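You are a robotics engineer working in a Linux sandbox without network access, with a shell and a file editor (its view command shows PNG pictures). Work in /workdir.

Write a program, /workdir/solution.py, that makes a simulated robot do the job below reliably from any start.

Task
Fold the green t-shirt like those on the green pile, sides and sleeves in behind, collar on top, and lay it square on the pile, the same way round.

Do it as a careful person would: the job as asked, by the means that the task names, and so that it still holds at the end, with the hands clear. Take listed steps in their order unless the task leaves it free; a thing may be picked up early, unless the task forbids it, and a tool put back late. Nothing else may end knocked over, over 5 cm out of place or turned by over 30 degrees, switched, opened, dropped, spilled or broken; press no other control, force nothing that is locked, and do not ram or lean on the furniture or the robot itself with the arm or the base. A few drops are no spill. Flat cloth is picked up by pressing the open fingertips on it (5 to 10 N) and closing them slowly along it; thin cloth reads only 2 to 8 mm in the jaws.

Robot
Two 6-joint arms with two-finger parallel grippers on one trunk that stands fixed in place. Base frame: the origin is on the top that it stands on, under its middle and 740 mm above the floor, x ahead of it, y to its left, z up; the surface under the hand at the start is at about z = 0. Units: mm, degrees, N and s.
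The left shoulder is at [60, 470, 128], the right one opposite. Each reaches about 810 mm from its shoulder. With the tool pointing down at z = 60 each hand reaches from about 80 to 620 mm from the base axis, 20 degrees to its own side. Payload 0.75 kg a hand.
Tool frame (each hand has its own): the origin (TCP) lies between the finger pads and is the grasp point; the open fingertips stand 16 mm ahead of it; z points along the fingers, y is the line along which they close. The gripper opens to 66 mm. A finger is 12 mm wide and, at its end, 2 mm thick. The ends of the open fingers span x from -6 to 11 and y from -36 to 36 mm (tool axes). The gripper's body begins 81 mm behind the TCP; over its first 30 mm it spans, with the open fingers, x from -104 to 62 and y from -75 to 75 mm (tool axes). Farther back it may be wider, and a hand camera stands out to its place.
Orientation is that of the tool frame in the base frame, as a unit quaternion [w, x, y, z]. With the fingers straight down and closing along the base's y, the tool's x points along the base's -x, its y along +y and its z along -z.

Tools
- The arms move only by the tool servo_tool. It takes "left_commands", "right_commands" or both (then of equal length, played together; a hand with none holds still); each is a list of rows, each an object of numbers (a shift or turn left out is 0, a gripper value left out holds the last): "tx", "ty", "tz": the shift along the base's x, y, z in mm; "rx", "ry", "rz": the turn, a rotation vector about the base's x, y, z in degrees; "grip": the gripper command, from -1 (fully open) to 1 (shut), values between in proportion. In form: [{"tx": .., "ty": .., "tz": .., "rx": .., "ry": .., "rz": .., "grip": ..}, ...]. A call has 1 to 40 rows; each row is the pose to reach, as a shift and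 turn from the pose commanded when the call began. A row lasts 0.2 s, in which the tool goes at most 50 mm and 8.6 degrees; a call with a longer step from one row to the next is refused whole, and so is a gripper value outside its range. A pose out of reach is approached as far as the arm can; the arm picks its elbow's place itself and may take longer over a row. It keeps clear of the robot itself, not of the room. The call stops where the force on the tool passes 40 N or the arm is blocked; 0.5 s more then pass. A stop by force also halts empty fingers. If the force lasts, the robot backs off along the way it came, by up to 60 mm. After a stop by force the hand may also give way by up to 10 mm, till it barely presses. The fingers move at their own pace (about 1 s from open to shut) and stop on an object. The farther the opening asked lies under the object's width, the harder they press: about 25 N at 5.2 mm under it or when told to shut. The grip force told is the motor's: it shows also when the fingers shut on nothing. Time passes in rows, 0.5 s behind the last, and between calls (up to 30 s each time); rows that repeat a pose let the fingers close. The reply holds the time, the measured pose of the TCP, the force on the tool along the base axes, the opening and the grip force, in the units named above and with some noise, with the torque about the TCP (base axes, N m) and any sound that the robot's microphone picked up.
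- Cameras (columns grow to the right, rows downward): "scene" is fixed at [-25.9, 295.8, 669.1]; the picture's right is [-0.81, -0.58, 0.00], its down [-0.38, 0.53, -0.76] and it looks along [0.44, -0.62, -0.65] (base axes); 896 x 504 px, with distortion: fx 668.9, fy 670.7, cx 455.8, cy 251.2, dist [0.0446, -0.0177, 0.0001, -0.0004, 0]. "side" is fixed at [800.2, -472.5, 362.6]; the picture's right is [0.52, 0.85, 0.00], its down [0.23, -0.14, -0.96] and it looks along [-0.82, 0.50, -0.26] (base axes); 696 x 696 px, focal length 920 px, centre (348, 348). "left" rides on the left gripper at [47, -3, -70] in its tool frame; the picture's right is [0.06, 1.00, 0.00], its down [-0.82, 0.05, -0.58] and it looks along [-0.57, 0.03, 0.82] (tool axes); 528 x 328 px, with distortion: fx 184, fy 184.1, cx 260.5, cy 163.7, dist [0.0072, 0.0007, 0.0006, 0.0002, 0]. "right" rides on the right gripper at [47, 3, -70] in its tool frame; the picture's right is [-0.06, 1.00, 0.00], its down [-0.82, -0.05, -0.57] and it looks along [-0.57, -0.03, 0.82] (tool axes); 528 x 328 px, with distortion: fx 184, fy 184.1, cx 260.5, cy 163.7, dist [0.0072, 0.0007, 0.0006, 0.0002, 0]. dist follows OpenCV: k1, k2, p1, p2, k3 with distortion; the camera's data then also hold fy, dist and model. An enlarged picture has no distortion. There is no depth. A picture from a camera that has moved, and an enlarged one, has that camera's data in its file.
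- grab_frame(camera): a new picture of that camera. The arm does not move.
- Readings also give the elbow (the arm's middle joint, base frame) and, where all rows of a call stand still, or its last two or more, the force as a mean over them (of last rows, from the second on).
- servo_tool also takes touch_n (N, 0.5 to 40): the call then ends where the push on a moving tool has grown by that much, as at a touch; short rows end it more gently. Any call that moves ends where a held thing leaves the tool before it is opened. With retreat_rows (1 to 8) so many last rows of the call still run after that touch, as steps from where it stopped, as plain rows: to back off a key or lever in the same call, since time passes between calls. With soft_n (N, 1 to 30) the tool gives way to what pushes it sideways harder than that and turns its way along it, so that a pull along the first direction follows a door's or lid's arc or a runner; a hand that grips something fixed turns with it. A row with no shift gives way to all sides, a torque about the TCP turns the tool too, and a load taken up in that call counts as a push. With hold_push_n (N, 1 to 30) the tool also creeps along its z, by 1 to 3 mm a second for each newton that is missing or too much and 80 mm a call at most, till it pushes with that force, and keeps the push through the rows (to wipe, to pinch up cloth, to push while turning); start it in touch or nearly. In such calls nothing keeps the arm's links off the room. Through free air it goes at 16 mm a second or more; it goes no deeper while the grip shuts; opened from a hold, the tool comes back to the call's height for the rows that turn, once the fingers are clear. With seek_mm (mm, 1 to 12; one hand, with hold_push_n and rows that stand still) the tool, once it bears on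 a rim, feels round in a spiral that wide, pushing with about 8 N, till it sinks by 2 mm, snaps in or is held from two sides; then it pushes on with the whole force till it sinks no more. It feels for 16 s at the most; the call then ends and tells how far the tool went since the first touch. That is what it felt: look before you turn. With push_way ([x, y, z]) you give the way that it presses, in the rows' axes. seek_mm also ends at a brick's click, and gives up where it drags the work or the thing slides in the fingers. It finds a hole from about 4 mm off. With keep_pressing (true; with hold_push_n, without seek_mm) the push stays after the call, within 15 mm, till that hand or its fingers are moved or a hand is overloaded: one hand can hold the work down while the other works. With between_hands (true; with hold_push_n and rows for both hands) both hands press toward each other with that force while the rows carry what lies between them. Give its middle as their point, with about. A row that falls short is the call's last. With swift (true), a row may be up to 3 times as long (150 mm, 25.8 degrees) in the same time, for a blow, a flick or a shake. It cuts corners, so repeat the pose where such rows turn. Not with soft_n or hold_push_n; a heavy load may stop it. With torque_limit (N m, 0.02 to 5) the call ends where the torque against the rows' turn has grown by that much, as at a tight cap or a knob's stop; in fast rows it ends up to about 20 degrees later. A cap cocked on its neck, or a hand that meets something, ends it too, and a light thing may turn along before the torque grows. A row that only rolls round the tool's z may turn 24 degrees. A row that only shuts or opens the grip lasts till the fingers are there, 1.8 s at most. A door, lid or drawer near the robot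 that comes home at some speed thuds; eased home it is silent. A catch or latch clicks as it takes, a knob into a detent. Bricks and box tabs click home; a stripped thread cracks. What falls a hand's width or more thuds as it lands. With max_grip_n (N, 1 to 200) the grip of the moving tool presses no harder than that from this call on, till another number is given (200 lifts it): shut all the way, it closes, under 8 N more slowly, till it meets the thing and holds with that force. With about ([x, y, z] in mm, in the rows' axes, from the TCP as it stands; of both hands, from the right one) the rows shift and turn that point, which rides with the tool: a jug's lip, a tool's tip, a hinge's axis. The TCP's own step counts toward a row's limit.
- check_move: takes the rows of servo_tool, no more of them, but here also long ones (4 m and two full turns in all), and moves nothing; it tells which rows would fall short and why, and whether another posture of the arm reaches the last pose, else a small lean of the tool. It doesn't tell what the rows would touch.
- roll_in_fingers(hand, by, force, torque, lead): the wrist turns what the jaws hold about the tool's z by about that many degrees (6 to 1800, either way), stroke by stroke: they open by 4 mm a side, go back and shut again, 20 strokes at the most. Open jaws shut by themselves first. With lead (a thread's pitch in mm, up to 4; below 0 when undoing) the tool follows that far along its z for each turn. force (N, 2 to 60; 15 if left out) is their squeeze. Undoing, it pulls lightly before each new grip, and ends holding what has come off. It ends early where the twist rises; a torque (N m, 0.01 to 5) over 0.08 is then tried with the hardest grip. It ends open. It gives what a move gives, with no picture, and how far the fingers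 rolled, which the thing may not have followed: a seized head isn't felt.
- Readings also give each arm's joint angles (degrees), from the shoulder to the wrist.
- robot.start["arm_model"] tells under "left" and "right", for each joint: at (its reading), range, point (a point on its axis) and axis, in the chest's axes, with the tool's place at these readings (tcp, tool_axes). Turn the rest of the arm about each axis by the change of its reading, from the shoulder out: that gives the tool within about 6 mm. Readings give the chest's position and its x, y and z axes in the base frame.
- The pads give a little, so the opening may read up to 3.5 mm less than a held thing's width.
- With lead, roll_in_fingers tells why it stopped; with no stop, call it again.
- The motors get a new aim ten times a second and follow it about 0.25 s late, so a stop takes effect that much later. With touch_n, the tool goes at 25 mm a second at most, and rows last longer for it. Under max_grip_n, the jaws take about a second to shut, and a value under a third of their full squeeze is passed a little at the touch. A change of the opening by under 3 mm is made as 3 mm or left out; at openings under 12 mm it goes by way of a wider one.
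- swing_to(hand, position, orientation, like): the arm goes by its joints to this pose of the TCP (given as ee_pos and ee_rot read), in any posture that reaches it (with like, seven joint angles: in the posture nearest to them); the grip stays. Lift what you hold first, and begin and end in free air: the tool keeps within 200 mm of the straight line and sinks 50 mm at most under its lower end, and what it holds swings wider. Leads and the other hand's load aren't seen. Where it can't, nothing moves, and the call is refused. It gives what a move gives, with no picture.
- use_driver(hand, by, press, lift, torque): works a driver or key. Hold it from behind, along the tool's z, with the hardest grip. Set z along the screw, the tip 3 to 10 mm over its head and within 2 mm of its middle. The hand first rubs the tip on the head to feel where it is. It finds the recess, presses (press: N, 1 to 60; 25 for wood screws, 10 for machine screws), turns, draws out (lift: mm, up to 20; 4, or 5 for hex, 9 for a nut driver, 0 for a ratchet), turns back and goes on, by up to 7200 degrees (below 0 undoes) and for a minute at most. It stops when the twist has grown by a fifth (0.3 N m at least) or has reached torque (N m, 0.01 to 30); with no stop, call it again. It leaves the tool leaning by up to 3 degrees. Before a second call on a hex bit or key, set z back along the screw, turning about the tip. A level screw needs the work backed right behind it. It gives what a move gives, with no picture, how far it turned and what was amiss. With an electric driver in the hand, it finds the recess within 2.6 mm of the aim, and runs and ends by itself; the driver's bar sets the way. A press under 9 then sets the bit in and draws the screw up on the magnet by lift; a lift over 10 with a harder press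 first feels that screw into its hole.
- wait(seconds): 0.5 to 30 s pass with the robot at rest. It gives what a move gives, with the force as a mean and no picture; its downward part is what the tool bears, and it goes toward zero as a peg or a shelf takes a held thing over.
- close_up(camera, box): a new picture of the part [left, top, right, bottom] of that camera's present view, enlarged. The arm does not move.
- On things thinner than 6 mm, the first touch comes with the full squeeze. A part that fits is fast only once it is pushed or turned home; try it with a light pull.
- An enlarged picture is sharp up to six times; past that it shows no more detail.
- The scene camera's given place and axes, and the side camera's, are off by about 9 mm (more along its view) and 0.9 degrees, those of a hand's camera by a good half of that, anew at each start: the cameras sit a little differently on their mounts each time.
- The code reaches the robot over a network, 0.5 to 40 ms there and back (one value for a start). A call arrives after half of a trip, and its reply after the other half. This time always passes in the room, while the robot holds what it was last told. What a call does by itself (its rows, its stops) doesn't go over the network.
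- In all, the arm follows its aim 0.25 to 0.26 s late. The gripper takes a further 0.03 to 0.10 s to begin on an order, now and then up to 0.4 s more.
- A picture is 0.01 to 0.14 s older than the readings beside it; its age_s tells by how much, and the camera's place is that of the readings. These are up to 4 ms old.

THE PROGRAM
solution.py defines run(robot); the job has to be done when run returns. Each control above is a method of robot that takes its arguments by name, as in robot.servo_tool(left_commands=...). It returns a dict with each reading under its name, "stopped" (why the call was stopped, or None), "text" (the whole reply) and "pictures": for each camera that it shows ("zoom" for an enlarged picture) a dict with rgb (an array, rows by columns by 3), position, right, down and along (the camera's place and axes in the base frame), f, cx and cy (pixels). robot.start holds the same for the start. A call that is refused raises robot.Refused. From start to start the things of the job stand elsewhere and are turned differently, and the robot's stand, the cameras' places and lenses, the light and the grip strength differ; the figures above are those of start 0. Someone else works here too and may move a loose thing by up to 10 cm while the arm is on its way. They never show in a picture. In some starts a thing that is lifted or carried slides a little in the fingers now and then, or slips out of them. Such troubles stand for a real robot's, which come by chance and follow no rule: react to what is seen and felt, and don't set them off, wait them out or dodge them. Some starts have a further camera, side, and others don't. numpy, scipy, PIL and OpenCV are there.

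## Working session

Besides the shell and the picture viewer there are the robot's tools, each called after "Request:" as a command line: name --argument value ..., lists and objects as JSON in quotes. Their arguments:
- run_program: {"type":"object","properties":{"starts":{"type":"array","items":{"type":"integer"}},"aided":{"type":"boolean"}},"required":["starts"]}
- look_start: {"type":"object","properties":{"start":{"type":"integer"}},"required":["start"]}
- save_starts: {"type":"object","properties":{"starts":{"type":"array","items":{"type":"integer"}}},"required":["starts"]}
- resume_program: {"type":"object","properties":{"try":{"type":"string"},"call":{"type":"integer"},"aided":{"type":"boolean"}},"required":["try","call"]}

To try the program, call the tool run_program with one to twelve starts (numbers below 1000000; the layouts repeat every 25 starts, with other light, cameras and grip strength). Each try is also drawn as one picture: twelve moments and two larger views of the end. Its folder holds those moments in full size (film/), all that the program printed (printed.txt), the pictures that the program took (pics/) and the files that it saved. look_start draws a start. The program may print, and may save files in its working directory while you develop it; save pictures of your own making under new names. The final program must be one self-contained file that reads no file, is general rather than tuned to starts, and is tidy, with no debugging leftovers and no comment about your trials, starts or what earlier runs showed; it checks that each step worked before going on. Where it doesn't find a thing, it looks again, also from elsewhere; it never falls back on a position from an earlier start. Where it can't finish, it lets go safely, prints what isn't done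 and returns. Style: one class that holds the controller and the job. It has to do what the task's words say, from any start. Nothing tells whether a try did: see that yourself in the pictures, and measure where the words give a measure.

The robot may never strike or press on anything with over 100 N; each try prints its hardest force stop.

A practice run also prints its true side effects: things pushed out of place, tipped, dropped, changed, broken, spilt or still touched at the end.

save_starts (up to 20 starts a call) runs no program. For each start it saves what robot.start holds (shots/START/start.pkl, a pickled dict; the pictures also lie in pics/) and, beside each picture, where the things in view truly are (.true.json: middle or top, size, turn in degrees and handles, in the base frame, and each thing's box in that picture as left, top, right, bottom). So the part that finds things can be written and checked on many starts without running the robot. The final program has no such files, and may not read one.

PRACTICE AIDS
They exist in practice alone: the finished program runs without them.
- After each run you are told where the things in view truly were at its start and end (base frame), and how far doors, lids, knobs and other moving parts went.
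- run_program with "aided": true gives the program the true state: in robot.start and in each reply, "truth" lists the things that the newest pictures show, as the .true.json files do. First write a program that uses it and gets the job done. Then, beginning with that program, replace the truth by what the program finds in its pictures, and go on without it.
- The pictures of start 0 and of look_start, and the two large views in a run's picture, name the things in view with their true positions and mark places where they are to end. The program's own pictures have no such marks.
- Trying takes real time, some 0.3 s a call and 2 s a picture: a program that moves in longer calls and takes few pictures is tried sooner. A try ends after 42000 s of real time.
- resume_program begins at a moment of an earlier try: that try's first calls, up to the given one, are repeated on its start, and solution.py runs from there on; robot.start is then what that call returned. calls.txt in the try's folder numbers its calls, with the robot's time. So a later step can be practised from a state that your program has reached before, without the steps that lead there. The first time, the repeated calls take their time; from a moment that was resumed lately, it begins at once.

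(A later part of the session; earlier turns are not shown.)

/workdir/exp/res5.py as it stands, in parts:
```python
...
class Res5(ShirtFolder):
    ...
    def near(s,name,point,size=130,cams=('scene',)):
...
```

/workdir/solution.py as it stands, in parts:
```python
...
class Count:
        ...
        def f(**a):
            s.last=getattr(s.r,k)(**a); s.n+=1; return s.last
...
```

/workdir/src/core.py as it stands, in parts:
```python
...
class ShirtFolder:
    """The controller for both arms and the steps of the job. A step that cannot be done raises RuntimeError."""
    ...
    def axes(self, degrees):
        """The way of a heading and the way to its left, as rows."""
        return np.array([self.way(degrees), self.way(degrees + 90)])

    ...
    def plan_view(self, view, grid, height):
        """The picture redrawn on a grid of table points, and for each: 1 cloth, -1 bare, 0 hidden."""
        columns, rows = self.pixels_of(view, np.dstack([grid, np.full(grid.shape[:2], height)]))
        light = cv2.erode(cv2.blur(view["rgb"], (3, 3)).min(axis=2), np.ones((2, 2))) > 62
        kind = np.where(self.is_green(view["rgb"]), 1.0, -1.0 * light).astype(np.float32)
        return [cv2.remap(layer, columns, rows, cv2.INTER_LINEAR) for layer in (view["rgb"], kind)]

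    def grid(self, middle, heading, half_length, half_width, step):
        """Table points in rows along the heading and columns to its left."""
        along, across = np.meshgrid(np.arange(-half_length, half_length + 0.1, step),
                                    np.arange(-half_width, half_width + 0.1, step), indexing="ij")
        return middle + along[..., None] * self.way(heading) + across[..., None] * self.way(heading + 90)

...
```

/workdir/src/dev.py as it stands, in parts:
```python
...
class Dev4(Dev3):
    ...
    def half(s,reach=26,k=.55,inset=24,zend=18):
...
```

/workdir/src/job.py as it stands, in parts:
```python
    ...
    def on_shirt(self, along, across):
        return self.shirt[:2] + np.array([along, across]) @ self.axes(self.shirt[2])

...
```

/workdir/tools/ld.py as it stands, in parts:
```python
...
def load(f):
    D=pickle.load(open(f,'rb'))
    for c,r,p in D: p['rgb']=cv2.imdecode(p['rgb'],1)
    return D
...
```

Request:
run_program --starts '[322,323,324,325,326,327,328,329,330,331,332]' --aided true

```text
start 322: the program ran to its end; ended at 257 s after 175 calls; force stops 0; side effects: none; picture: runs/149_start322/film.png
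truly, at the start (base frame, mm): green t-shirt middle [279.0, -100.0, 2.0], its own corners (two of the hem, then the upper outer ends) [[510.0, 67.0, 2.0], [510.0, -266.0, 2.0], [164.0, -352.0, 3.0], [164.0, 152.0, 3.0]], the middle of its top edge [76.0, -100.0, 2.0], 100% lying open; folded green t-shirt middle [338.0, 300.0, 31.0], turned 92.0 degrees; folded green t-shirt middle [338.0, 307.0, 10.0], turned 90.0 degrees
truly, at the end (base frame, mm): green t-shirt middle [352.0, 297.0, 54.0], its own corners (two of the hem, then the upper outer ends) [[272.0, 266.0, 49.0], [264.0, 316.0, 49.0], [326.0, 255.0, 50.0], [355.0, 316.0, 50.0]], the middle of its top edge [241.0, 283.0, 43.0], 26% lying open; folded green t-shirt middle [344.0, 305.0, 31.0], turned 91.0 degrees; folded green t-shirt middle [342.0, 304.0, 10.0], turned 89.0 degrees
The shirt lies folded on the pile.

start 323: the program ran to its end; ended at 252 s after 166 calls; force stops 0; side effects: none; picture: runs/149_start323/film.png
truly, at the start (base frame, mm): green t-shirt middle [279.0, -100.0, 2.0], its own corners (two of the hem, then the upper outer ends) [[510.0, 67.0, 2.0], [511.0, -266.0, 2.0], [164.0, -352.0, 3.0], [164.0, 153.0, 3.0]], the middle of its top edge [76.0, -100.0, 2.0], 100% lying open; folded green t-shirt middle [325.0, 319.0, 31.0], turned 75.0 degrees; folded green t-shirt middle [329.0, 328.0, 10.0], turned 72.0 degrees
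truly, at the end (base frame, mm): green t-shirt middle [328.0, 321.0, 53.0], its own corners (two of the hem, then the upper outer ends) [[234.0, 318.0, 51.0], [242.0, 380.0, 43.0], [285.0, 290.0, 53.0], [320.0, 334.0, 50.0]], the middle of its top edge [222.0, 351.0, 45.0], 28% lying open; folded green t-shirt middle [320.0, 325.0, 31.0], turned 74.0 degrees; folded green t-shirt middle [320.0, 326.0, 10.0], turned 72.0 degrees
The shirt lies folded on the pile.

start 324: the program ran to its end; ended at 259 s after 163 calls; force stops 0; side effects: none; picture: runs/149_start324/film.png
truly, at the start (base frame, mm): green t-shirt middle [279.0, -100.0, 2.0], its own corners (two of the hem, then the upper outer ends) [[510.0, 67.0, 2.0], [510.0, -266.0, 2.0], [164.0, -352.0, 3.0], [164.0, 152.0, 3.0]], the middle of its top edge [76.0, -100.0, 2.0], 100% lying open; folded green t-shirt middle [381.0, 242.0, 31.0], turned 80.0 degrees; folded green t-shirt middle [385.0, 255.0, 10.0], turned 78.0 degrees
truly, at the end (base frame, mm): green t-shirt middle [388.0, 240.0, 54.0], its own corners (two of the hem, then the upper outer ends) [[301.0, 225.0, 49.0], [307.0, 292.0, 48.0], [345.0, 203.0, 54.0], [387.0, 272.0, 55.0]], the middle of its top edge [282.0, 264.0, 43.0], 27% lying open; folded green t-shirt middle [385.0, 244.0, 31.0], turned 78.0 degrees; folded green t-shirt middle [385.0, 250.0, 10.0], turned 77.0 degrees
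The shirt lies folded on the pile.

start 325: the program ran to its end; ended at 239 s after 163 calls; force stops 0; side effects: none; picture: runs/149_start325/film.png
truly, at the start (base frame, mm): green t-shirt middle [279.0, -100.0, 2.0], its own corners (two of the hem, then the upper outer ends) [[510.0, 67.0, 2.0], [510.0, -266.0, 2.0], [164.0, -352.0, 3.0], [164.0, 152.0, 3.0]], the middle of its top edge [76.0, -100.0, 2.0], 100% lying open; folded green t-shirt middle [388.0, 282.0, 31.0], turned 80.0 degrees; folded green t-shirt middle [391.0, 294.0, 10.0], turned 77.0 degrees
truly, at the end (base frame, mm): green t-shirt middle [396.0, 282.0, 53.0], its own corners (two of the hem, then the upper outer ends) [[298.0, 266.0, 44.0], [313.0, 334.0, 43.0], [372.0, 248.0, 47.0], [390.0, 335.0, 55.0]], the middle of its top edge [287.0, 288.0, 43.0], 27% lying open; folded green t-shirt middle [390.0, 281.0, 31.0], turned 80.0 degrees; folded green t-shirt middle [390.0, 290.0, 10.0], turned 79.0 degrees
The shirt lies folded on the pile.

start 326: the program ran to its end; ended at 254 s after 166 calls; force stops 0; side effects: none; picture: runs/149_start326/film.png
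truly, at the start (base frame, mm): green t-shirt middle [279.0, -100.0, 2.0], its own corners (two of the hem, then the upper outer ends) [[510.0, 67.0, 2.0], [511.0, -266.0, 2.0], [164.0, -352.0, 3.0], [164.0, 153.0, 3.0]], the middle of its top edge [76.0, -100.0, 2.0], 100% lying open; folded green t-shirt middle [374.0, 284.0, 31.0], turned 107.0 degrees; folded green t-shirt middle [372.0, 287.0, 10.0], turned 104.0 degrees
truly, at the end (base frame, mm): green t-shirt middle [386.0, 296.0, 54.0], its own corners (two of the hem, then the upper outer ends) [[299.0, 232.0, 44.0], [294.0, 302.0, 43.0], [384.0, 235.0, 51.0], [341.0, 344.0, 58.0]], the middle of its top edge [284.0, 264.0, 43.0], 26% lying open; folded green t-shirt middle [379.0, 292.0, 31.0], turned 105.0 degrees; folded green t-shirt middle [376.0, 289.0, 10.0], turned 104.0 degrees
The shirt lies folded on the pile.

start 327: the program ran to its end; ended at 253 s after 163 calls; force stops 0; side effects: none; picture: runs/149_start327/film.png
truly, at the start (base frame, mm): green t-shirt middle [279.0, -100.0, 2.0], its own corners (two of the hem, then the upper outer ends) [[510.0, 67.0, 2.0], [510.0, -266.0, 2.0], [164.0, -352.0, 3.0], [164.0, 152.0, 3.0]], the middle of its top edge [76.0, -100.0, 2.0], 100% lying open; folded green t-shirt middle [247.0, 269.0, 31.0], turned 85.0 degrees; folded green t-shirt middle [249.0, 282.0, 10.0], turned 83.0 degrees
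truly, at the end (base frame, mm): green t-shirt middle [257.0, 268.0, 54.0], its own corners (two of the hem, then the upper outer ends) [[165.0, 259.0, 48.0], [162.0, 329.0, 49.0], [234.0, 238.0, 47.0], [244.0, 298.0, 51.0]], the middle of its top edge [153.0, 280.0, 43.0], 27% lying open; folded green t-shirt middle [249.0, 268.0, 31.0], turned 83.0 degrees; folded green t-shirt middle [249.0, 275.0, 10.0], turned 82.0 degrees
The shirt lies folded on the pile.

start 328: the program ran to its end; ended at 260 s after 173 calls; force stops 0; side effects: none; picture: runs/149_start328/film.png
truly, at the start (base frame, mm): green t-shirt middle [279.0, -100.0, 2.0], its own corners (two of the hem, then the upper outer ends) [[510.0, 67.0, 2.0], [511.0, -266.0, 2.0], [164.0, -352.0, 3.0], [164.0, 153.0, 3.0]], the middle of its top edge [76.0, -100.0, 2.0], 100% lying open; folded green t-shirt middle [350.0, 247.0, 31.0], turned 94.0 degrees; folded green t-shirt middle [348.0, 253.0, 10.0], turned 92.0 degrees
truly, at the end (base frame, mm): green t-shirt middle [360.0, 260.0, 55.0], its own corners (two of the hem, then the upper outer ends) [[273.0, 215.0, 57.0], [270.0, 269.0, 46.0], [350.0, 214.0, 51.0], [354.0, 289.0, 52.0]], the middle of its top edge [255.0, 255.0, 43.0], 27% lying open; folded green t-shirt middle [356.0, 250.0, 31.0], turned 94.0 degrees; folded green t-shirt middle [353.0, 250.0, 10.0], turned 94.0 degrees
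The shirt lies folded on the pile.

start 329: the program ran to its end; ended at 284 s after 187 calls; force stops 0; side effects: none; picture: runs/149_start329/film.png
truly, at the start (base frame, mm): green t-shirt middle [279.0, -100.0, 2.0], its own corners (two of the hem, then the upper outer ends) [[510.0, 67.0, 2.0], [510.0, -266.0, 2.0], [164.0, -352.0, 3.0], [164.0, 152.0, 3.0]], the middle of its top edge [76.0, -100.0, 2.0], 100% lying open; folded green t-shirt middle [359.0, 368.0, 31.0], turned 90.0 degrees; folded green t-shirt middle [360.0, 377.0, 10.0], turned 88.0 degrees
truly, at the end (base frame, mm): green t-shirt middle [359.0, 364.0, 54.0], its own corners (two of the hem, then the upper outer ends) [[267.0, 350.0, 52.0], [282.0, 390.0, 48.0], [325.0, 304.0, 54.0], [323.0, 429.0, 62.0]], the middle of its top edge [252.0, 360.0, 43.0], 25% lying open; folded green t-shirt middle [355.0, 368.0, 31.0], turned 87.0 degrees; folded green t-shirt middle [354.0, 372.0, 10.0], turned 86.0 degrees
The shirt lies folded on the pile.

start 330: the program ran to its end; ended at 249 s after 163 calls; force stops 0; side effects: none; picture: runs/149_start330/film.png
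truly, at the start (base frame, mm): green t-shirt middle [279.0, -100.0, 2.0], its own corners (two of the hem, then the upper outer ends) [[510.0, 67.0, 2.0], [510.0, -266.0, 2.0], [164.0, -352.0, 3.0], [164.0, 152.0, 3.0]], the middle of its top edge [76.0, -100.0, 2.0], 100% lying open; folded green t-shirt middle [359.0, 378.0, 31.0], turned 93.0 degrees; folded green t-shirt middle [358.0, 385.0, 10.0], turned 91.0 degrees
truly, at the end (base frame, mm): green t-shirt middle [372.0, 380.0, 54.0], its own corners (two of the hem, then the upper outer ends) [[278.0, 342.0, 43.0], [284.0, 405.0, 43.0], [350.0, 325.0, 51.0], [334.0, 439.0, 61.0]], the middle of its top edge [266.0, 377.0, 43.0], 26% lying open; folded green t-shirt middle [358.0, 381.0, 31.0], turned 93.0 degrees; folded green t-shirt middle [354.0, 380.0, 10.0], turned 92.0 degrees
The shirt lies folded on the pile.

start 331: the program ran to its end; ended at 249 s after 166 calls; force stops 0; side effects: none; picture: runs/149_start331/film.png
truly, at the start (base frame, mm): green t-shirt middle [279.0, -100.0, 2.0], its own corners (two of the hem, then the upper outer ends) [[510.0, 67.0, 2.0], [510.0, -266.0, 2.0], [164.0, -352.0, 3.0], [164.0, 152.0, 3.0]], the middle of its top edge [76.0, -100.0, 2.0], 100% lying open; folded green t-shirt middle [317.0, 309.0, 31.0], turned 115.0 degrees; folded green t-shirt middle [315.0, 319.0, 10.0], turned 113.0 degrees
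truly, at the end (base frame, mm): green t-shirt middle [326.0, 324.0, 53.0], its own corners (two of the hem, then the upper outer ends) [[249.0, 268.0, 49.0], [222.0, 311.0, 47.0], [332.0, 270.0, 51.0], [280.0, 368.0, 57.0]], the middle of its top edge [228.0, 279.0, 45.0], 27% lying open; folded green t-shirt middle [325.0, 314.0, 31.0], turned 114.0 degrees; folded green t-shirt middle [323.0, 318.0, 10.0], turned 113.0 degrees
The shirt lies folded on the pile.

start 332: the program ran to its end; ended at 269 s after 175 calls; force stops 0; side effects: none; picture: runs/149_start332/film.png
truly, at the start (base frame, mm): green t-shirt middle [279.0, -100.0, 2.0], its own corners (two of the hem, then the upper outer ends) [[510.0, 67.0, 2.0], [510.0, -266.0, 2.0], [164.0, -352.0, 3.0], [164.0, 152.0, 3.0]], the middle of its top edge [76.0, -100.0, 2.0], 100% lying open; folded green t-shirt middle [357.0, 386.0, 31.0], turned 81.0 degrees; folded green t-shirt middle [360.0, 399.0, 10.0], turned 79.0 degrees
truly, at the end (base frame, mm): green t-shirt middle [352.0, 383.0, 53.0], its own corners (two of the hem, then the upper outer ends) [[257.0, 374.0, 57.0], [255.0, 417.0, 54.0], [313.0, 339.0, 52.0], [328.0, 442.0, 57.0]], the middle of its top edge [247.0, 397.0, 51.0], 26% lying open; folded green t-shirt middle [354.0, 382.0, 31.0], turned 79.0 degrees; folded green t-shirt middle [354.0, 389.0, 10.0], turned 78.0 degrees
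The shirt lies folded on the pile.
```

```bash
cd /workdir && cp src/final_084.py solution.py; cat > tools/steps.py <<'E'
# usage: steps.py glob... : true offsets of the shirt from the pile after each step, and rectified pictures
import pickle,glob,sys,os,numpy as np,cv2
exec(open('/workdir/src/core.py').read()+open('/workdir/src/job.py').read())
np.set_printoptions(precision=0,suppress=True,linewidth=220)
os.system('rm -rf /workdir/view/s; mkdir -p /workdir/view/s')
def shirt(m): return next((x for x in m['truth'] or [] if x['name']=='green t-shirt'),None)
def piles(m): return sorted((x for x in m['truth'] or [] if x['name'].startswith('folded green')),key=lambda x:-x['centre'][2])
T=[]
for p in sorted(sum((glob.glob('/workdir/runs/'+g+'/marks.pkl') for g in sys.argv[1:]),[])):
    M=pickle.load(open(p,'rb')); n=p.split('/')[-2]; f=ShirtFolder.__new__(ShirtFolder); row=[]; txt=n[-3:]
    for k in M:
        if k.rstrip('+') not in('hang','down','released','smooth','end'): continue
        m=M[k]; s=shirt(m); P=piles(m)
        if P: pl=P[0]
        c=np.array(pl['centre'][:2]); A=f.axes(pl['yaw']-90); g=lambda q:(np.array(q)[...,:2]-c)@A.T
        C=g(s['corners']); near=C[C[:,0]<0]; far=C[C[:,0]>=0]
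        if k in('hang','down'):
            w=g(np.mean(m['where'],0)); txt+=' |%s h%3.0f m%3.0f n%3.0f'%(k[0].upper(),w[1],g(s['centre'])[1],g(s['neck'])[1]); row+=[w[1],g(s['centre'])[1],g(s['neck'])[1]]
        elif k!='smooth+':
            txt+=' |%s m%3.0f n%3.0f'%(k[0].upper(),g(s['centre'])[1],g(s['neck'])[1])
            if k in('released','smooth','end'): row+=[g(s['centre'])[1],g(s['neck'])[1]]
            if k=='end': txt+=' x%3.0f top%3.0f near %s far %s'%(g(s['centre'])[0],s['top_z'],np.sort(near[:,1]),np.sort(far[:,1]))
    print(txt); T.append(row)
    for k,m in M.items():
        f.__dict__.update(m['S'])
        if k.startswith('over'): v,c,h,z,L,W=m['view'],f.shirt[:2],f.shirt[2],7,250,233
        elif k.startswith('packet'): v,c,h,z,L,W=f.packet.view,f.packet.middle,f.packet.heading,12,150,140
        elif k.startswith(('released','collar')): v,c,h,z,L,W=m['view'],m['moved'].middle,m['moved'].heading,54,150,140
        elif k=='end' and piles(m): v,c,h,z,L,W=m['view'],np.array(piles(m)[0]['centre'][:2]),piles(m)[0]['yaw']-90,54,150,140
        else: continue
        im=f.plan_view(v,f.grid(c,h+180,L,W,L/300),z)[0].copy()
        if L==150: cv2.rectangle(im,(280-189,300-229),(280+189,300+229),(255,80,0),1)
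        cv2.imwrite(f'/workdir/view/s/{n}_{k}.jpg',im[...,::-1])
T=np.array([t for t in T if len(t)==len(T[0])]); np.set_printoptions(precision=1); print('mean',T.mean(0),'\nsd',T.std(0))
E
python3 tools/steps.py '148*' '149*'; cat tools/mont.py
```

```text
321 |H h  7 m  2 n  6 |D h  7 m  3 n 18 |R m  0 n  9 |S m -1 n -1 |E m -2 n  0 x  2 top 77 near [-99.  91.] far [-83.  82.]
322 |H h -4 m  0 n -7 |D h  1 m  0 n  2 |R m -4 n -7 |S m-11 n-26 |S m -9 n-21 |E m -8 n-20 x  8 top 78 near [-101.   78.] far [-91.  83.]
323 |H h -1 m  4 n -3 |D h  2 m  1 n  5 |R m  0 n  4 |S m -2 n -4 |E m -2 n -2 x  9 top 74 near [-93.  92.] far [-97.  90.]
324 |H h  4 m  9 n  4 |D h  5 m  3 n 10 |R m -0 n  0 |S m -3 n -2 |E m -3 n -2 x  4 top 77 near [-97.  90.] far [-90.  86.]
325 |H h  1 m 12 n -3 |D h  3 m  4 n  2 |R m  3 n -3 |S m  1 n-10 |E m  2 n-11 x  6 top 74 near [-93.  86.] far [-78.  94.]
326 |H h  2 m 11 n  5 |D h  5 m  6 n -1 |R m  4 n -3 |S m  2 n -2 |E m  2 n -2 x  8 top 75 near [-89.  85.] far [-76.  89.]
327 |H h  3 m -3 n-15 |D h  9 m  1 n  7 |R m  3 n 10 |S m  2 n  0 |E m  1 n  0 x  8 top 81 near [-91.  95.] far [-88.  87.]
328 |H h  2 m  7 n  1 |D h  8 m 12 n 14 |R m 13 n 11 |S m 12 n 17 |E m 10 n 12 x  5 top 76 near [-84.  94.] far [-77. 100.]
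329 |H h  6 m  7 n  9 |D h  4 m  1 n 12 |R m -4 n  2 |S m -9 n-26 |S m -6 n-17 |S m -3 n-14 |E m -4 n-13 x  4 top 76 near [-98.  74.] far [-83.  81.]
330 |H h -3 m  3 n  1 |D h  3 m  1 n  3 |R m  1 n  3 |S m -2 n  0 |E m -2 n  1 x 14 top 74 near [-85.  87.] far [-82.  83.]
331 |H h  1 m  9 n  8 |D h  2 m  9 n  8 |R m  9 n  6 |S m  8 n  6 |E m  9 n  7 x  5 top 74 near [-79. 103.] far [-78.  96.]
332 |H h  3 m  4 n  9 |D h  7 m  3 n 20 |R m -1 n  8 |S m -6 n-15 |S m  0 n -5 |E m  1 n -6 x -2 top 74 near [-94.  91.] far [-84.  91.]
mean [ 1.8  5.5  1.3  4.7  3.6  8.5  1.9  3.4 -0.7 -5.1  0.3 -3. ] 
sd [ 3.3  4.3  6.9  2.6  3.4  6.3  4.7  5.5  6.3 12.   4.8  8.4]
import sys, cv2, numpy as np, os
out=sys.argv[1]; cols=int(sys.argv[2]); W=int(sys.argv[3]); fs=sys.argv[4:]
ims=[]
for f in fs:
    im=cv2.imread(f); h=int(im.shape[0]*W/im.shape[1]); im=cv2.resize(im,(W,h),interpolation=cv2.INTER_AREA if W<im.shape[1] else cv2.INTER_CUBIC)
    cv2.putText(im,f.split("start")[-1][:-4].replace("pics/",""),(4,16),0,0.5,(0,0,255),1); ims.append(im)
rows=[]
for i in range(0,len(ims),cols):
    r=ims[i:i+cols]; H=max(x.shape[0] for x in r)
    r=[np.pad(x,((0,H-x.shape[0]),(0,0),(0,0))) for x in r]+[np.zeros((H,W,3),np.uint8)]*(cols-len(r))
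    rows.append(np.hstack(r))
cv2.imwrite(out,np.vstack(rows))
```

```bash
cd /workdir && F=""; for n in 321 322 323 324 325 326 327 328 329 330 331 332; do F="$F $(ls view/s/*start${n}_released.jpg) $(ls view/s/*start${n}_end.jpg)"; done; python3 tools/mont.py view/m.jpg 6 320 $F; F=""; for n in 321 322 323 324 325 326 327 328 329 330 331 332; do F="$F $(ls view/s/*start${n}_over_right.jpg) $(ls view/s/*start${n}_over_right++.jpg)"; done; python3 tools/mont.py view/m2.jpg 6 320 $F; for n in 322 329 332 326 328; do echo $n; sed -n '/MARK released/,/MARK smooth /p' runs/149_start$n/log.txt | tail -9 | cut -c1-170; done
```

```text
322
#135 t=202.8 n=1 l want [277.8 173.8  61.  -82.    4.9 -34.7] err [ 0.7 -0.4 -0.9  0.3  0.2 -0.1] w 23.8 F [1.6, -0.9, 2.0] 
#135 t=202.8 n=1 r want [288.7  96.5  61.   98.   -4.9  34.7] err [0.  1.3 0.8 0.3 0.2 0.3] w 24.2 F [-1.1, -0.7, 0.8] 
#136 t=204.3 n=5 l want [277.8 173.8  61.  -82.    4.9 -34.7] err [ 0.5 -0.5 -2.7  0.   0.2 -0.1] w 23.9 F [0.8, 0.6, 2.7] 
#136 t=204.3 n=5 r want [288.7  96.5  61.   98.   -4.9  34.7] err [ 0.2  1.2 -3.9 -0.  -0.2  0.4] w 24.2 F [1.2, 1.5, 4.1] 
#137 t=205.9 n=5 l want [273.2 206.5  58.3 -82.    4.9 -34.7] err [-2.9 -6.7 -1.8 -0.9 -0.4 -0.5] w 23.8 F [1.8, -5.1, 3.9] 
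#137 t=205.9 n=5 r want [293.3  63.9  61.1  98.   -4.9  34.7] err [-6.3  6.  -5.6  0.5 -0.5 -0. ] w 24.3 F [2.4, 9.4, 2.4] 
#138 t=207.0 n=3 l want [272.4 212.4 146.  -82.    4.9 -34.7] err [ -4.9   6.9 -11.3   0.2  -1.3   0.9] w 23.8 F [0.3, 0.6, -2.5] 
#138 t=207.0 n=3 r want [294.1  57.9 146.   98.   -4.9  34.7] err [  6.   -8.2 -17.7  -0.8  -0.2  -2.1] w 24.2 F [-0.6, 1.0, -2.6] 
MARK smooth 139
329
#135 t=210.7 n=1 l want [295.2 173.5  63.  -81.    5.5 -34.6] err [-0.1 -0.6 -0.5 -0.1  0.2 -0.2] w 24.4 F [1.2, -0.9, 2.8] 
#135 t=210.7 n=1 r want [307.4  96.4  63.   99.   -5.5  34.6] err [-1.9 -0.1 -2.3 -0.1 -0.1 -0. ] w 23.7 F [0.8, 2.2, 1.1] 
#136 t=212.2 n=5 l want [295.2 173.5  63.  -81.    5.5 -34.6] err [-0.2 -0.5 -2.5 -0.1  0.2 -0.3] w 24.4 F [0.2, -0.2, 3.3] 
#136 t=212.2 n=5 r want [307.4  96.4  63.   99.   -5.5  34.6] err [-2.1  0.1 -6.2 -0.   0.   0.5] w 23.7 F [0.5, 0.8, 3.5] 
#137 t=213.8 n=5 l want [290.  206.1  60.5 -81.    5.5 -34.6] err [-3.3 -2.2 -8.3 -0.3 -0.7  0.6] w 24.2 F [2.1, -2.2, -0.1] 
#137 t=213.8 n=5 r want [312.6  63.8  60.8  99.   -5.5  34.6] err [-7.3  5.  -6.8  0.5 -0.8 -0.2] w 23.5 F [2.6, 6.3, 3.2] 
#138 t=214.9 n=3 l want [289.1 212.  148.  -81.    5.5 -34.6] err [-3.1  2.2 -5.1 -0.2 -0.9  0.4] w 24.2 F [-0.3, -0.4, -2.5] 
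#138 t=214.9 n=3 r want [313.5  57.9 148.   99.   -5.5  34.6] err [  4.5  -7.1 -17.5  -0.4  -0.4  -1.6] w 23.7 F [-0.1, -0.7, -3.2] 
MARK smooth 139
332
#135 t=211.5 n=1 l want [273.8 173.4  61.  -81.    5.5 -34.6] err [-1.8 -0.6 -2.6 -0.3 -0.4 -0.2] w 24.3 F [-0.8, -0.1, 2.7] 
#135 t=211.5 n=1 r want [286.   96.4  61.   99.   -5.5  34.6] err [-0.6  0.7 -2.4 -0.3  0.1 -0. ] w 24.0 F [2.0, 4.0, 1.8] 
#136 t=213.1 n=5 l want [273.8 173.4  61.  -81.    5.5 -34.6] err [-1.5 -1.6 -4.  -0.3 -0.4 -0.4] w 24.3 F [0.5, 0.8, 2.9] 
#136 t=213.1 n=5 r want [286.   96.4  61.   99.   -5.5  34.6] err [-0.5  1.3 -4.3 -0.5  0.2  0.5] w 24.0 F [1.1, 3.0, 4.5] 
#137 t=214.6 n=5 l want [268.6 206.   57.  -81.    5.5 -34.6] err [-1.1 -3.9 -4.  -0.3 -0.3 -0.3] w 24.0 F [2.0, -5.8, 1.0] 
#137 t=214.6 n=5 r want [291.1  63.8  60.7  99.   -5.5  34.6] err [-7.4  5.  -4.3  0.5 -0.6 -0.3] w 24.0 F [2.2, 8.4, 2.4] 
#138 t=215.9 n=3 l want [267.7 212.  146.  -81.    5.5 -34.6] err [-5.1  7.4 -8.2  0.3 -1.   1.2] w 24.0 F [0.2, -0.2, -2.5] 
#138 t=215.9 n=3 r want [292.1  57.9 146.   99.   -5.5  34.6] err [  5.6  -6.6 -17.1  -0.1  -0.7  -2.3] w 24.0 F [1.2, 1.4, -1.4] 
MARK smooth 139
326
#138 t=215.7 n=1 l want [332.2 175.5  59.  -80.    6.1 -34.5] err [-0.7 -0.3 -1.5  0.2 -0.2  0. ] w 23.6 F [-0.9, 0.4, 3.0] 
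#138 t=215.7 n=1 r want [345.8  98.7  59.  100.   -6.1  34.5] err [-0.7  0.6  0.2  0.  -0.2  0.3] w 23.6 F [-1.6, -0.6, 2.1] 
#139 t=217.2 n=5 l want [332.2 175.5  59.  -80.    6.1 -34.5] err [-0.8 -0.8 -1.6 -0.1 -0.3 -0.1] w 23.6 F [0.3, 0.8, 3.4] 
#139 t=217.2 n=5 r want [345.8  98.7  59.  100.   -6.1  34.5] err [-0.3  1.1 -4.5  0.1  0.   0.6] w 23.6 F [1.3, 1.3, 3.0] 
#140 t=218.7 n=5 l want [326.5 208.   57.4 -80.    6.1 -34.5] err [-3.2 -6.7 -2.4 -0.8 -0.9 -0.4] w 23.6 F [0.9, -4.7, 3.9] 
#140 t=218.7 n=5 r want [351.5  66.2  58.5 100.   -6.1  34.5] err [-8.1  6.3 -5.5  0.4 -0.9 -0.3] w 23.6 F [2.9, 8.9, 2.6] 
#141 t=219.9 n=3 l want [325.4 213.9 144.  -80.    6.1 -34.5] err [-3.6  5.  -9.7  0.4 -0.7  1.2] w 23.6 F [-0.4, -0.9, -2.1] 
#141 t=219.9 n=3 r want [352.5  60.2 144.  100.   -6.1  34.5] err [  6.6  -6.6 -19.8  -0.7  -0.8  -2. ] w 23.6 F [-0.3, 0.4, -3.5] 
MARK smooth 142
328
#135 t=207.3 n=1 l want [296.4 175.7  61.  -81.    5.5 -34.6] err [ 1.  -0.9  0.4  0.   0.5 -0.1] w 23.9 F [2.1, -0.6, 3.0] 
#135 t=207.3 n=1 r want [308.6  98.6  61.   99.   -5.5  34.6] err [-1.4  1.3  0.3 -0.3  0.   0.3] w 23.7 F [-0.3, 1.5, 2.4] 
#136 t=208.8 n=5 l want [296.4 175.7  61.  -81.    5.5 -34.6] err [ 0.8 -0.9  0.2  0.1  0.5 -0.2] w 23.7 F [1.1, -0.9, 3.4] 
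#136 t=208.8 n=5 r want [308.6  98.6  61.   99.   -5.5  34.6] err [-0.9  0.7 -5.1 -0.3  0.1  0.4] w 23.7 F [0.1, 0.6, 3.4] 
#137 t=210.4 n=5 l want [291.3 208.3  61.2 -81.    5.5 -34.6] err [-3.3 -6.5 -2.3 -0.6 -0.5 -0.3] w 23.7 F [2.6, -5.3, 4.3] 
#137 t=210.4 n=5 r want [313.8  66.   59.9  99.   -5.5  34.6] err [-7.1  5.3 -8.1  0.3 -1.  -0.1] w 23.7 F [3.1, 7.6, 2.7] 
#138 t=211.5 n=3 l want [290.3 214.2 146.  -81.    5.5 -34.6] err [ -5.8   6.6 -12.4   0.3  -1.3   1.2] w 23.7 F [-1.5, -0.5, -3.4] 
#138 t=211.5 n=3 r want [314.7  60.1 146.   99.   -5.5  34.6] err [  3.5  -5.5 -16.9   0.   -0.4  -1.8] w 23.7 F [0.1, 0.3, -3.5] 
MARK smooth 139
```

View /workdir/view/m.jpg

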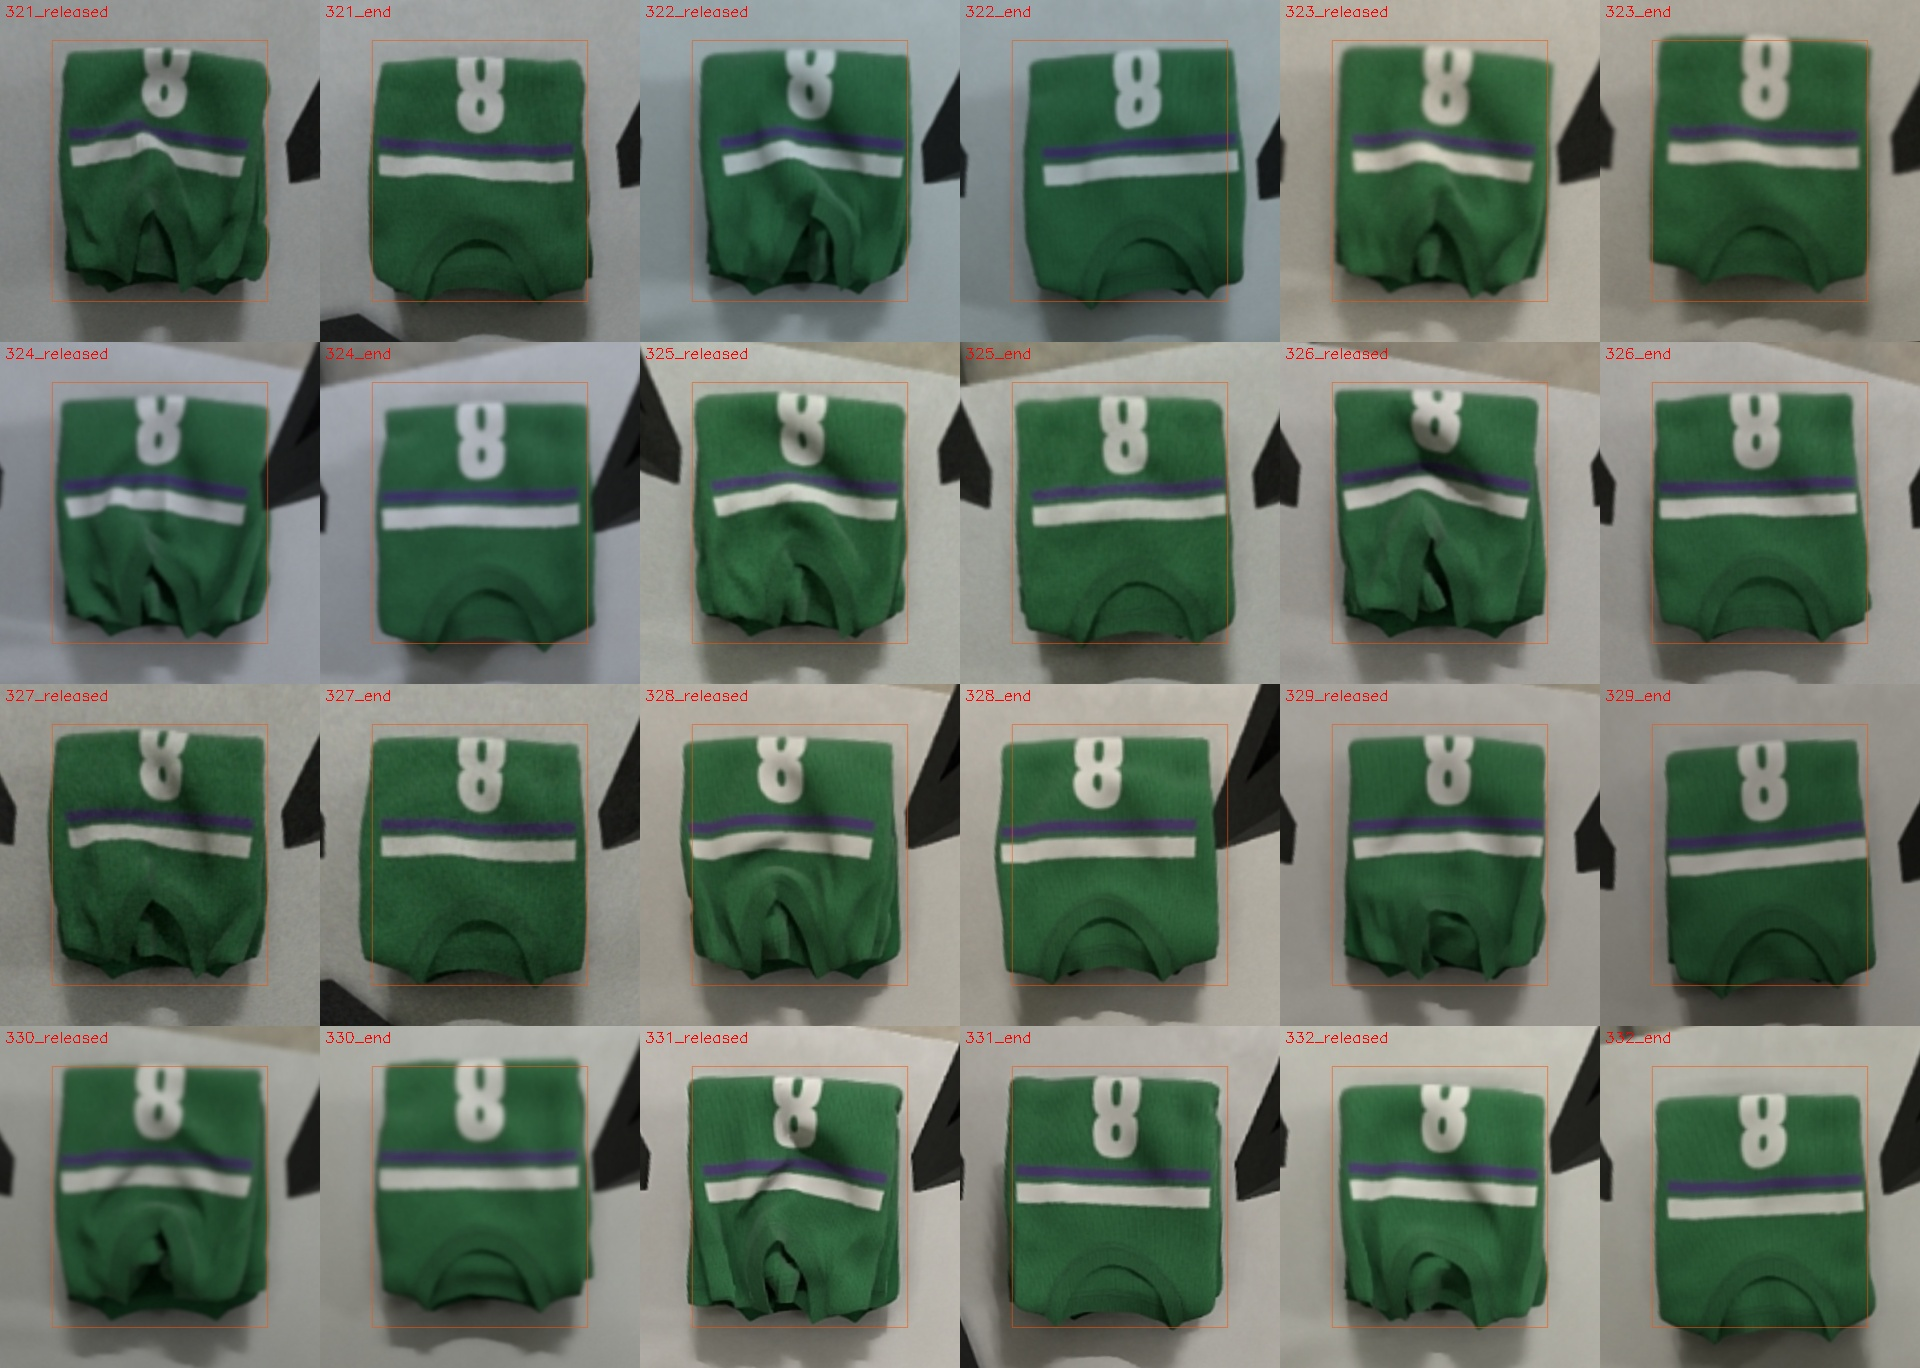

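View /workdir/view/m2.jpg

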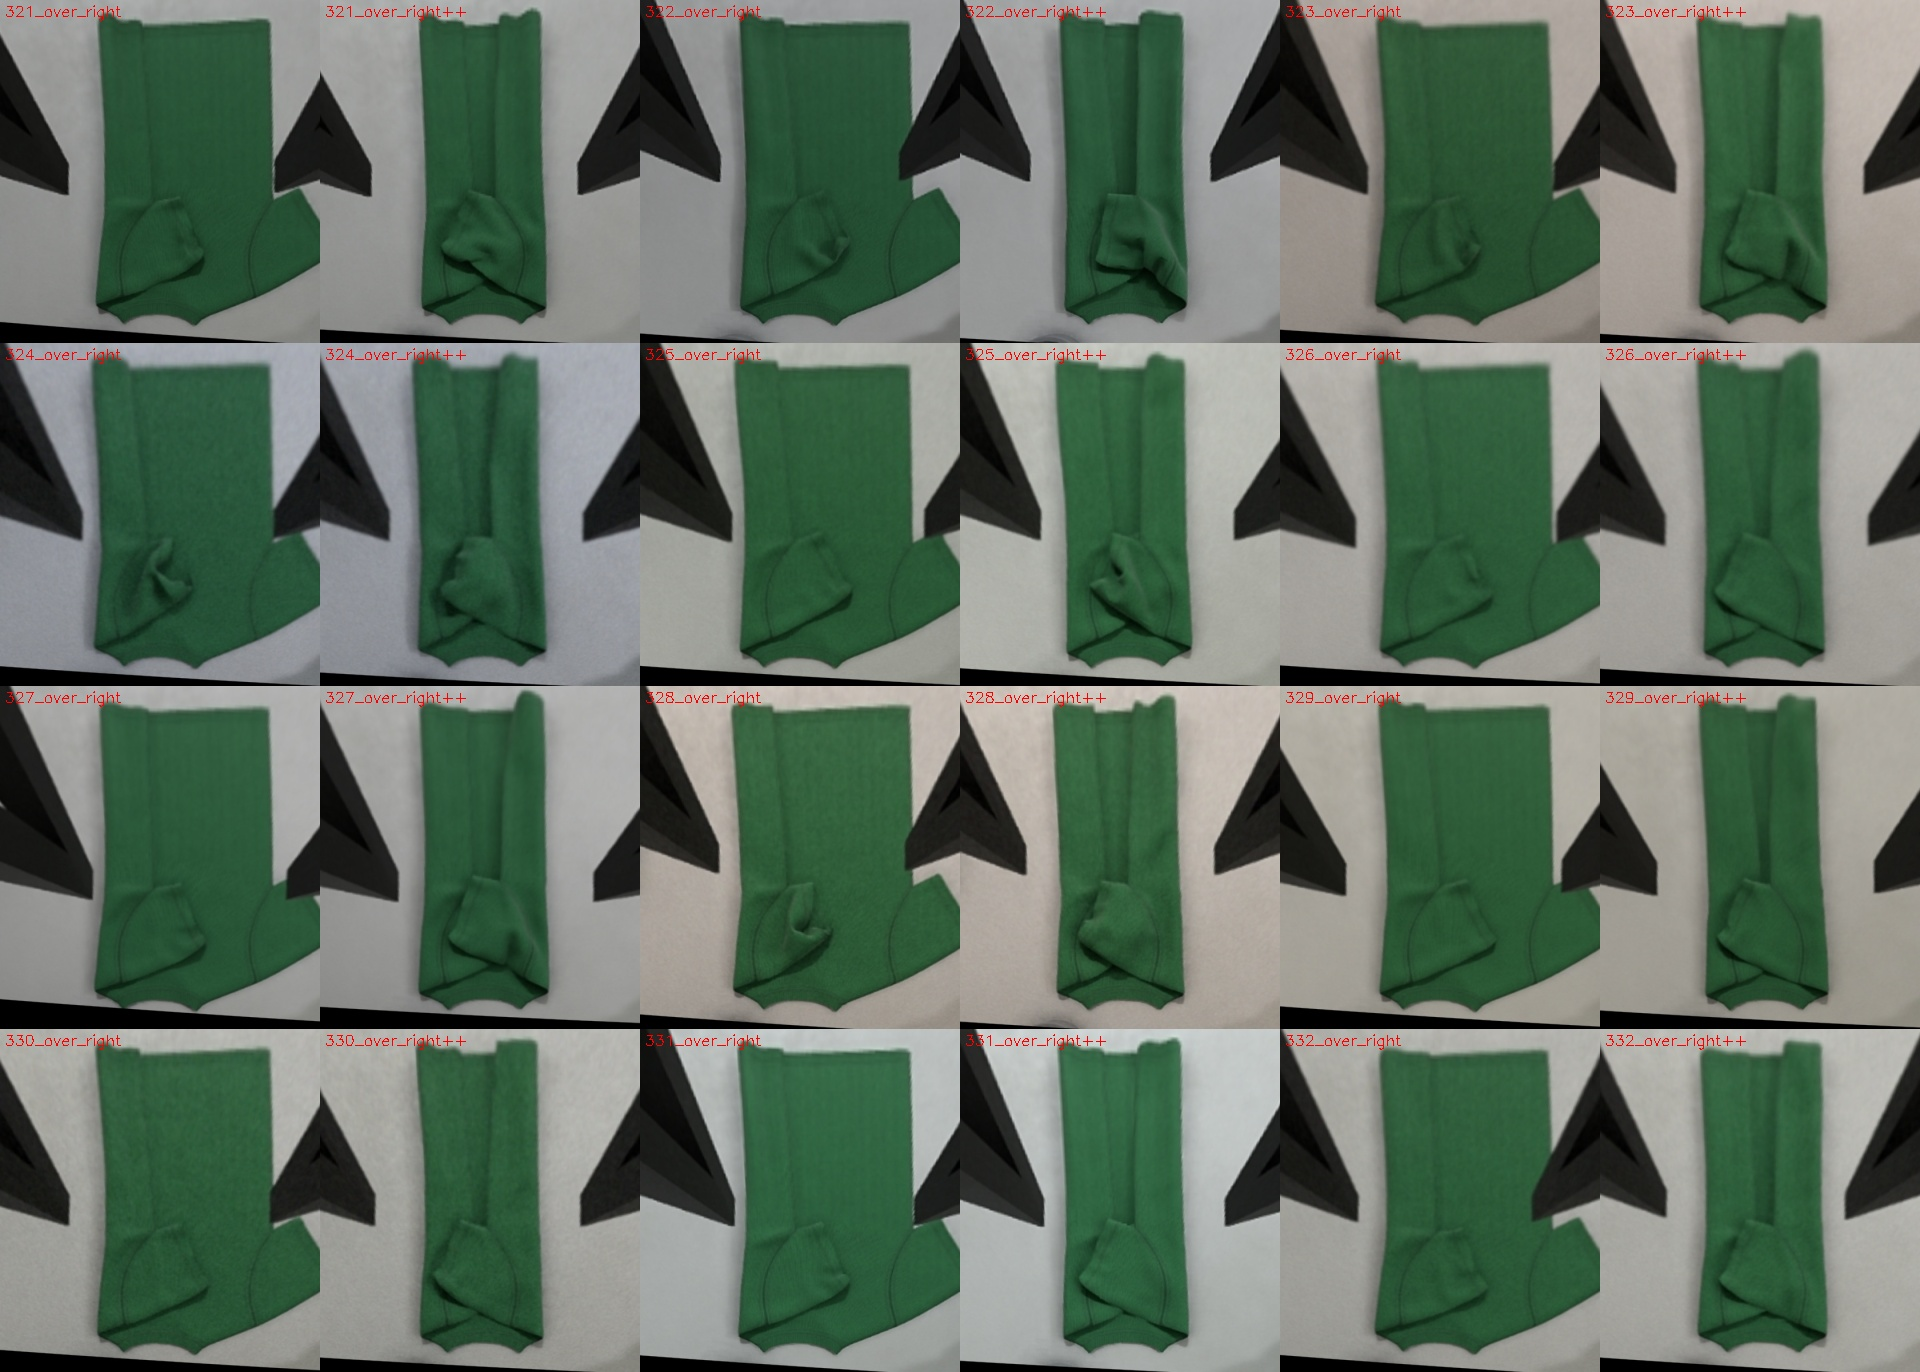

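```bash
cd /workdir && cat > tools/cuffs.py <<'E'
import pickle,glob,sys,re,os,numpy as np,cv2
exec(open('/workdir/src/core.py').read()+open('/workdir/src/job.py').read())
np.set_printoptions(precision=0,suppress=True,linewidth=220)
def shirt(m): return next((x for x in m['truth'] or [] if x['name']=='green t-shirt'),None)
F=[]
for p in sorted(sum((glob.glob('/workdir/runs/'+g+'/marks.pkl') for g in sys.argv[1:]),[])):
    M=pickle.load(open(p,'rb')); n=p.split('/')[-2]; L=open(p[:-9]+'log.txt').read().split('\n'); txt=n[-3:]
    for h,k in(('left',3),('right',2)):
        i=next(i for i,l in enumerate(L) if l.startswith('MARK over_%s '%h))
        e=lambda l:np.array(re.search(r'err \[(.*?)\]',l)[1].split(),float)[:3]; w=lambda l:re.search(r' w (\S+)',l)[1]
        txt+=' | %s down%s shut%s w %s>%s end%s corner %s'%(h[0],e(L[i+2])[1:],e(L[i+3])[1:],w(L[i+3]),w(L[i+4]),e(L[i+4])[1:],np.array(shirt(M['over_%s+'%h])['own_corners'][k][1:]))
    s=shirt(M['over_right++']); m=M['over_left']; f=ShirtFolder.__new__(ShirtFolder); f.__dict__.update(m['S']); half=f.shirt[3:].reshape(-1,2)
    C=np.array(s['corners'])[:,1]+100; F.append([*C,s['neck'][1]+100,s['centre'][1]+100])
    print(txt,'| L',s['own_corners'][3][1],'top',s['top_z'],'seen cuffs',np.round([f.on_shirt(*half[7])[1]-152,f.on_shirt(half[7,0],-half[7,1])[1]+352]),'pw %.0f'%f.pile.width,C,[round(M[k]['collar'][0]) for k in M if k.startswith('collar')])
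np.set_printoptions(precision=1); print(np.mean(F,0),np.std(F,0))
E
python3 tools/cuffs.py '148*' '149*'; grep -h "MARK released\|MARK smooth \|MARK down" runs/149_start3{22,29,32,28,31,26}/log.txt | tr '\n' ' '
```

```text
321 | l down[-0. -1.] shut[ 1. -4.] w 2.0>1.7 end[ 6. -7.] corner [-153.   20.] | r down[-2.  0.] shut[-7. -7.] w 2.2>1.7 end[-7.  6.] corner [-47.  21.] | L -135.0 top 26.0 seen cuffs [ 14. -10.] pw 177 [ 88. -91. -87.  88.] [-1]
322 | l down[-0. -0.] shut[ 2. -4.] w 1.9>1.8 end[ 9. -6.] corner [-150.   28.] | r down[0. 0.] shut[-3. -5.] w 2.2>2.1 end[-6.  1.] corner [-70.  20.] | L -119.0 top 42.0 seen cuffs [  8. -15.] pw 177 [ 85. -89. -92.  87.] [-19, -11]
323 | l down[ 0. -1.] shut[ 2. -2.] w 1.6>1.6 end[ 9. -4.] corner [-141.   26.] | r down[ 1. -1.] shut[-2. -4.] w 2.4>2.4 end[-4.  2.] corner [-53.  17.] | L -106.0 top 30.0 seen cuffs [ 12. -14.] pw 177 [ 89. -91. -90.  93.] [-3]
324 | l down[ 2. -0.] shut[ 4. -1.] w 1.7>1.7 end[ 9. -6.] corner [-124.   22.] | r down[-0. -0.] shut[-3. -4.] w 2.9>2.9 end[-4.  6.] corner [-44.  29.] | L -108.0 top 37.0 seen cuffs [ 11. -13.] pw 177 [ 97. -89. -82.  98.] [-2]
325 | l down[-1. -1.] shut[ 1. -4.] w 2.0>2.0 end[13. -7.] corner [-162.   19.] | r down[-1.  3.] shut[-5. -3.] w 1.7>1.7 end[-7.  1.] corner [-70.  25.] | L -155.0 top 37.0 seen cuffs [  9. -15.] pw 177 [ 83. -96. -95.  96.] [-12]
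326 | l down[-1.  1.] shut[ 0. -5.] w 1.6>1.6 end[  5. -10.] corner [-163.   17.] | r down[-1. -0.] shut[-3. -5.] w 2.8>2.8 end[-2.  3.] corner [-37.  24.] | L -166.0 top 26.0 seen cuffs [ 12. -12.] pw 181 [ 88. -88. -85.  92.] [-2]
327 | l down[-1. -2.] shut[ 3. -5.] w 2.2>1.9 end[ 8. -0.] corner [-150.   19.] | r down[ 0. -1.] shut[-3. -2.] w 3.1>1.9 end[-4. -1.] corner [-56.  19.] | L -115.0 top 30.0 seen cuffs [17. -7.] pw 179 [ 93. -89. -89.  90.] [-3]
328 | l down[1. 1.] shut[ 3. -2.] w 1.5>1.3 end[ 9. -7.] corner [-123.   20.] | r down[ 0. -0.] shut[-4. -5.] w 2.3>2.3 end[-4.  1.] corner [-41.  20.] | L -113.0 top 33.0 seen cuffs [ 14. -12.] pw 177 [ 97. -89. -79.  98.] [12]
329 | l down[ 1. -2.] shut[ 2. -4.] w 1.8>1.7 end[ 4. -6.] corner [-169.   14.] | r down[0. 0.] shut[-3. -5.] w 2.0>1.5 end[-2. -1.] corner [-44.  25.] | L -175.0 top 25.0 seen cuffs [ 12. -14.] pw 178 [ 82. -95. -80.  87.] [-25, -15, -11]
330 | l down[ 1. -1.] shut[ 2. -2.] w 1.8>1.6 end[10. -6.] corner [-158.   15.] | r down[ 0. -2.] shut[-3. -5.] w 2.2>2.2 end[-7.  3.] corner [-36.  26.] | L -158.0 top 26.0 seen cuffs [ 11. -15.] pw 177 [ 91. -83. -79.  94.] [0]
331 | l down[-1. -1.] shut[ 2. -3.] w 1.9>1.7 end[ 4. -7.] corner [-157.   19.] | r down[ 0. -1.] shut[-4. -3.] w 2.2>2.2 end[-7.  4.] corner [-41.  21.] | L -157.0 top 21.0 seen cuffs [ 10. -13.] pw 181 [ 90. -92. -86.  91.] [7]
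332 | l down[ 2. -3.] shut[ 4. -5.] w 1.9>1.6 end[11. -7.] corner [-156.   16.] | r down[-1. -1.] shut[-3. -4.] w 2.2>2.2 end[-4.  4.] corner [-45.  22.] | L -149.0 top 22.0 seen cuffs [ 12. -10.] pw 177 [ 92. -91. -89.  89.] [-19, -8]
[ 89.6 -90.2 -86.1  91.9  -1.7  -0.3] [4.6 3.2 5.  3.8 1.7 3.1]
MARK down 126 MARK released 131 MARK smooth 139 MARK down 126 MARK released 131 MARK smooth 139 MARK down 126 MARK released 131 MARK smooth 139 MARK down 126 MARK released 131 MARK smooth 139 MARK down 129 MARK released 134 MARK smooth 142 MARK down 129 MARK released 134 MARK smooth 142 
```

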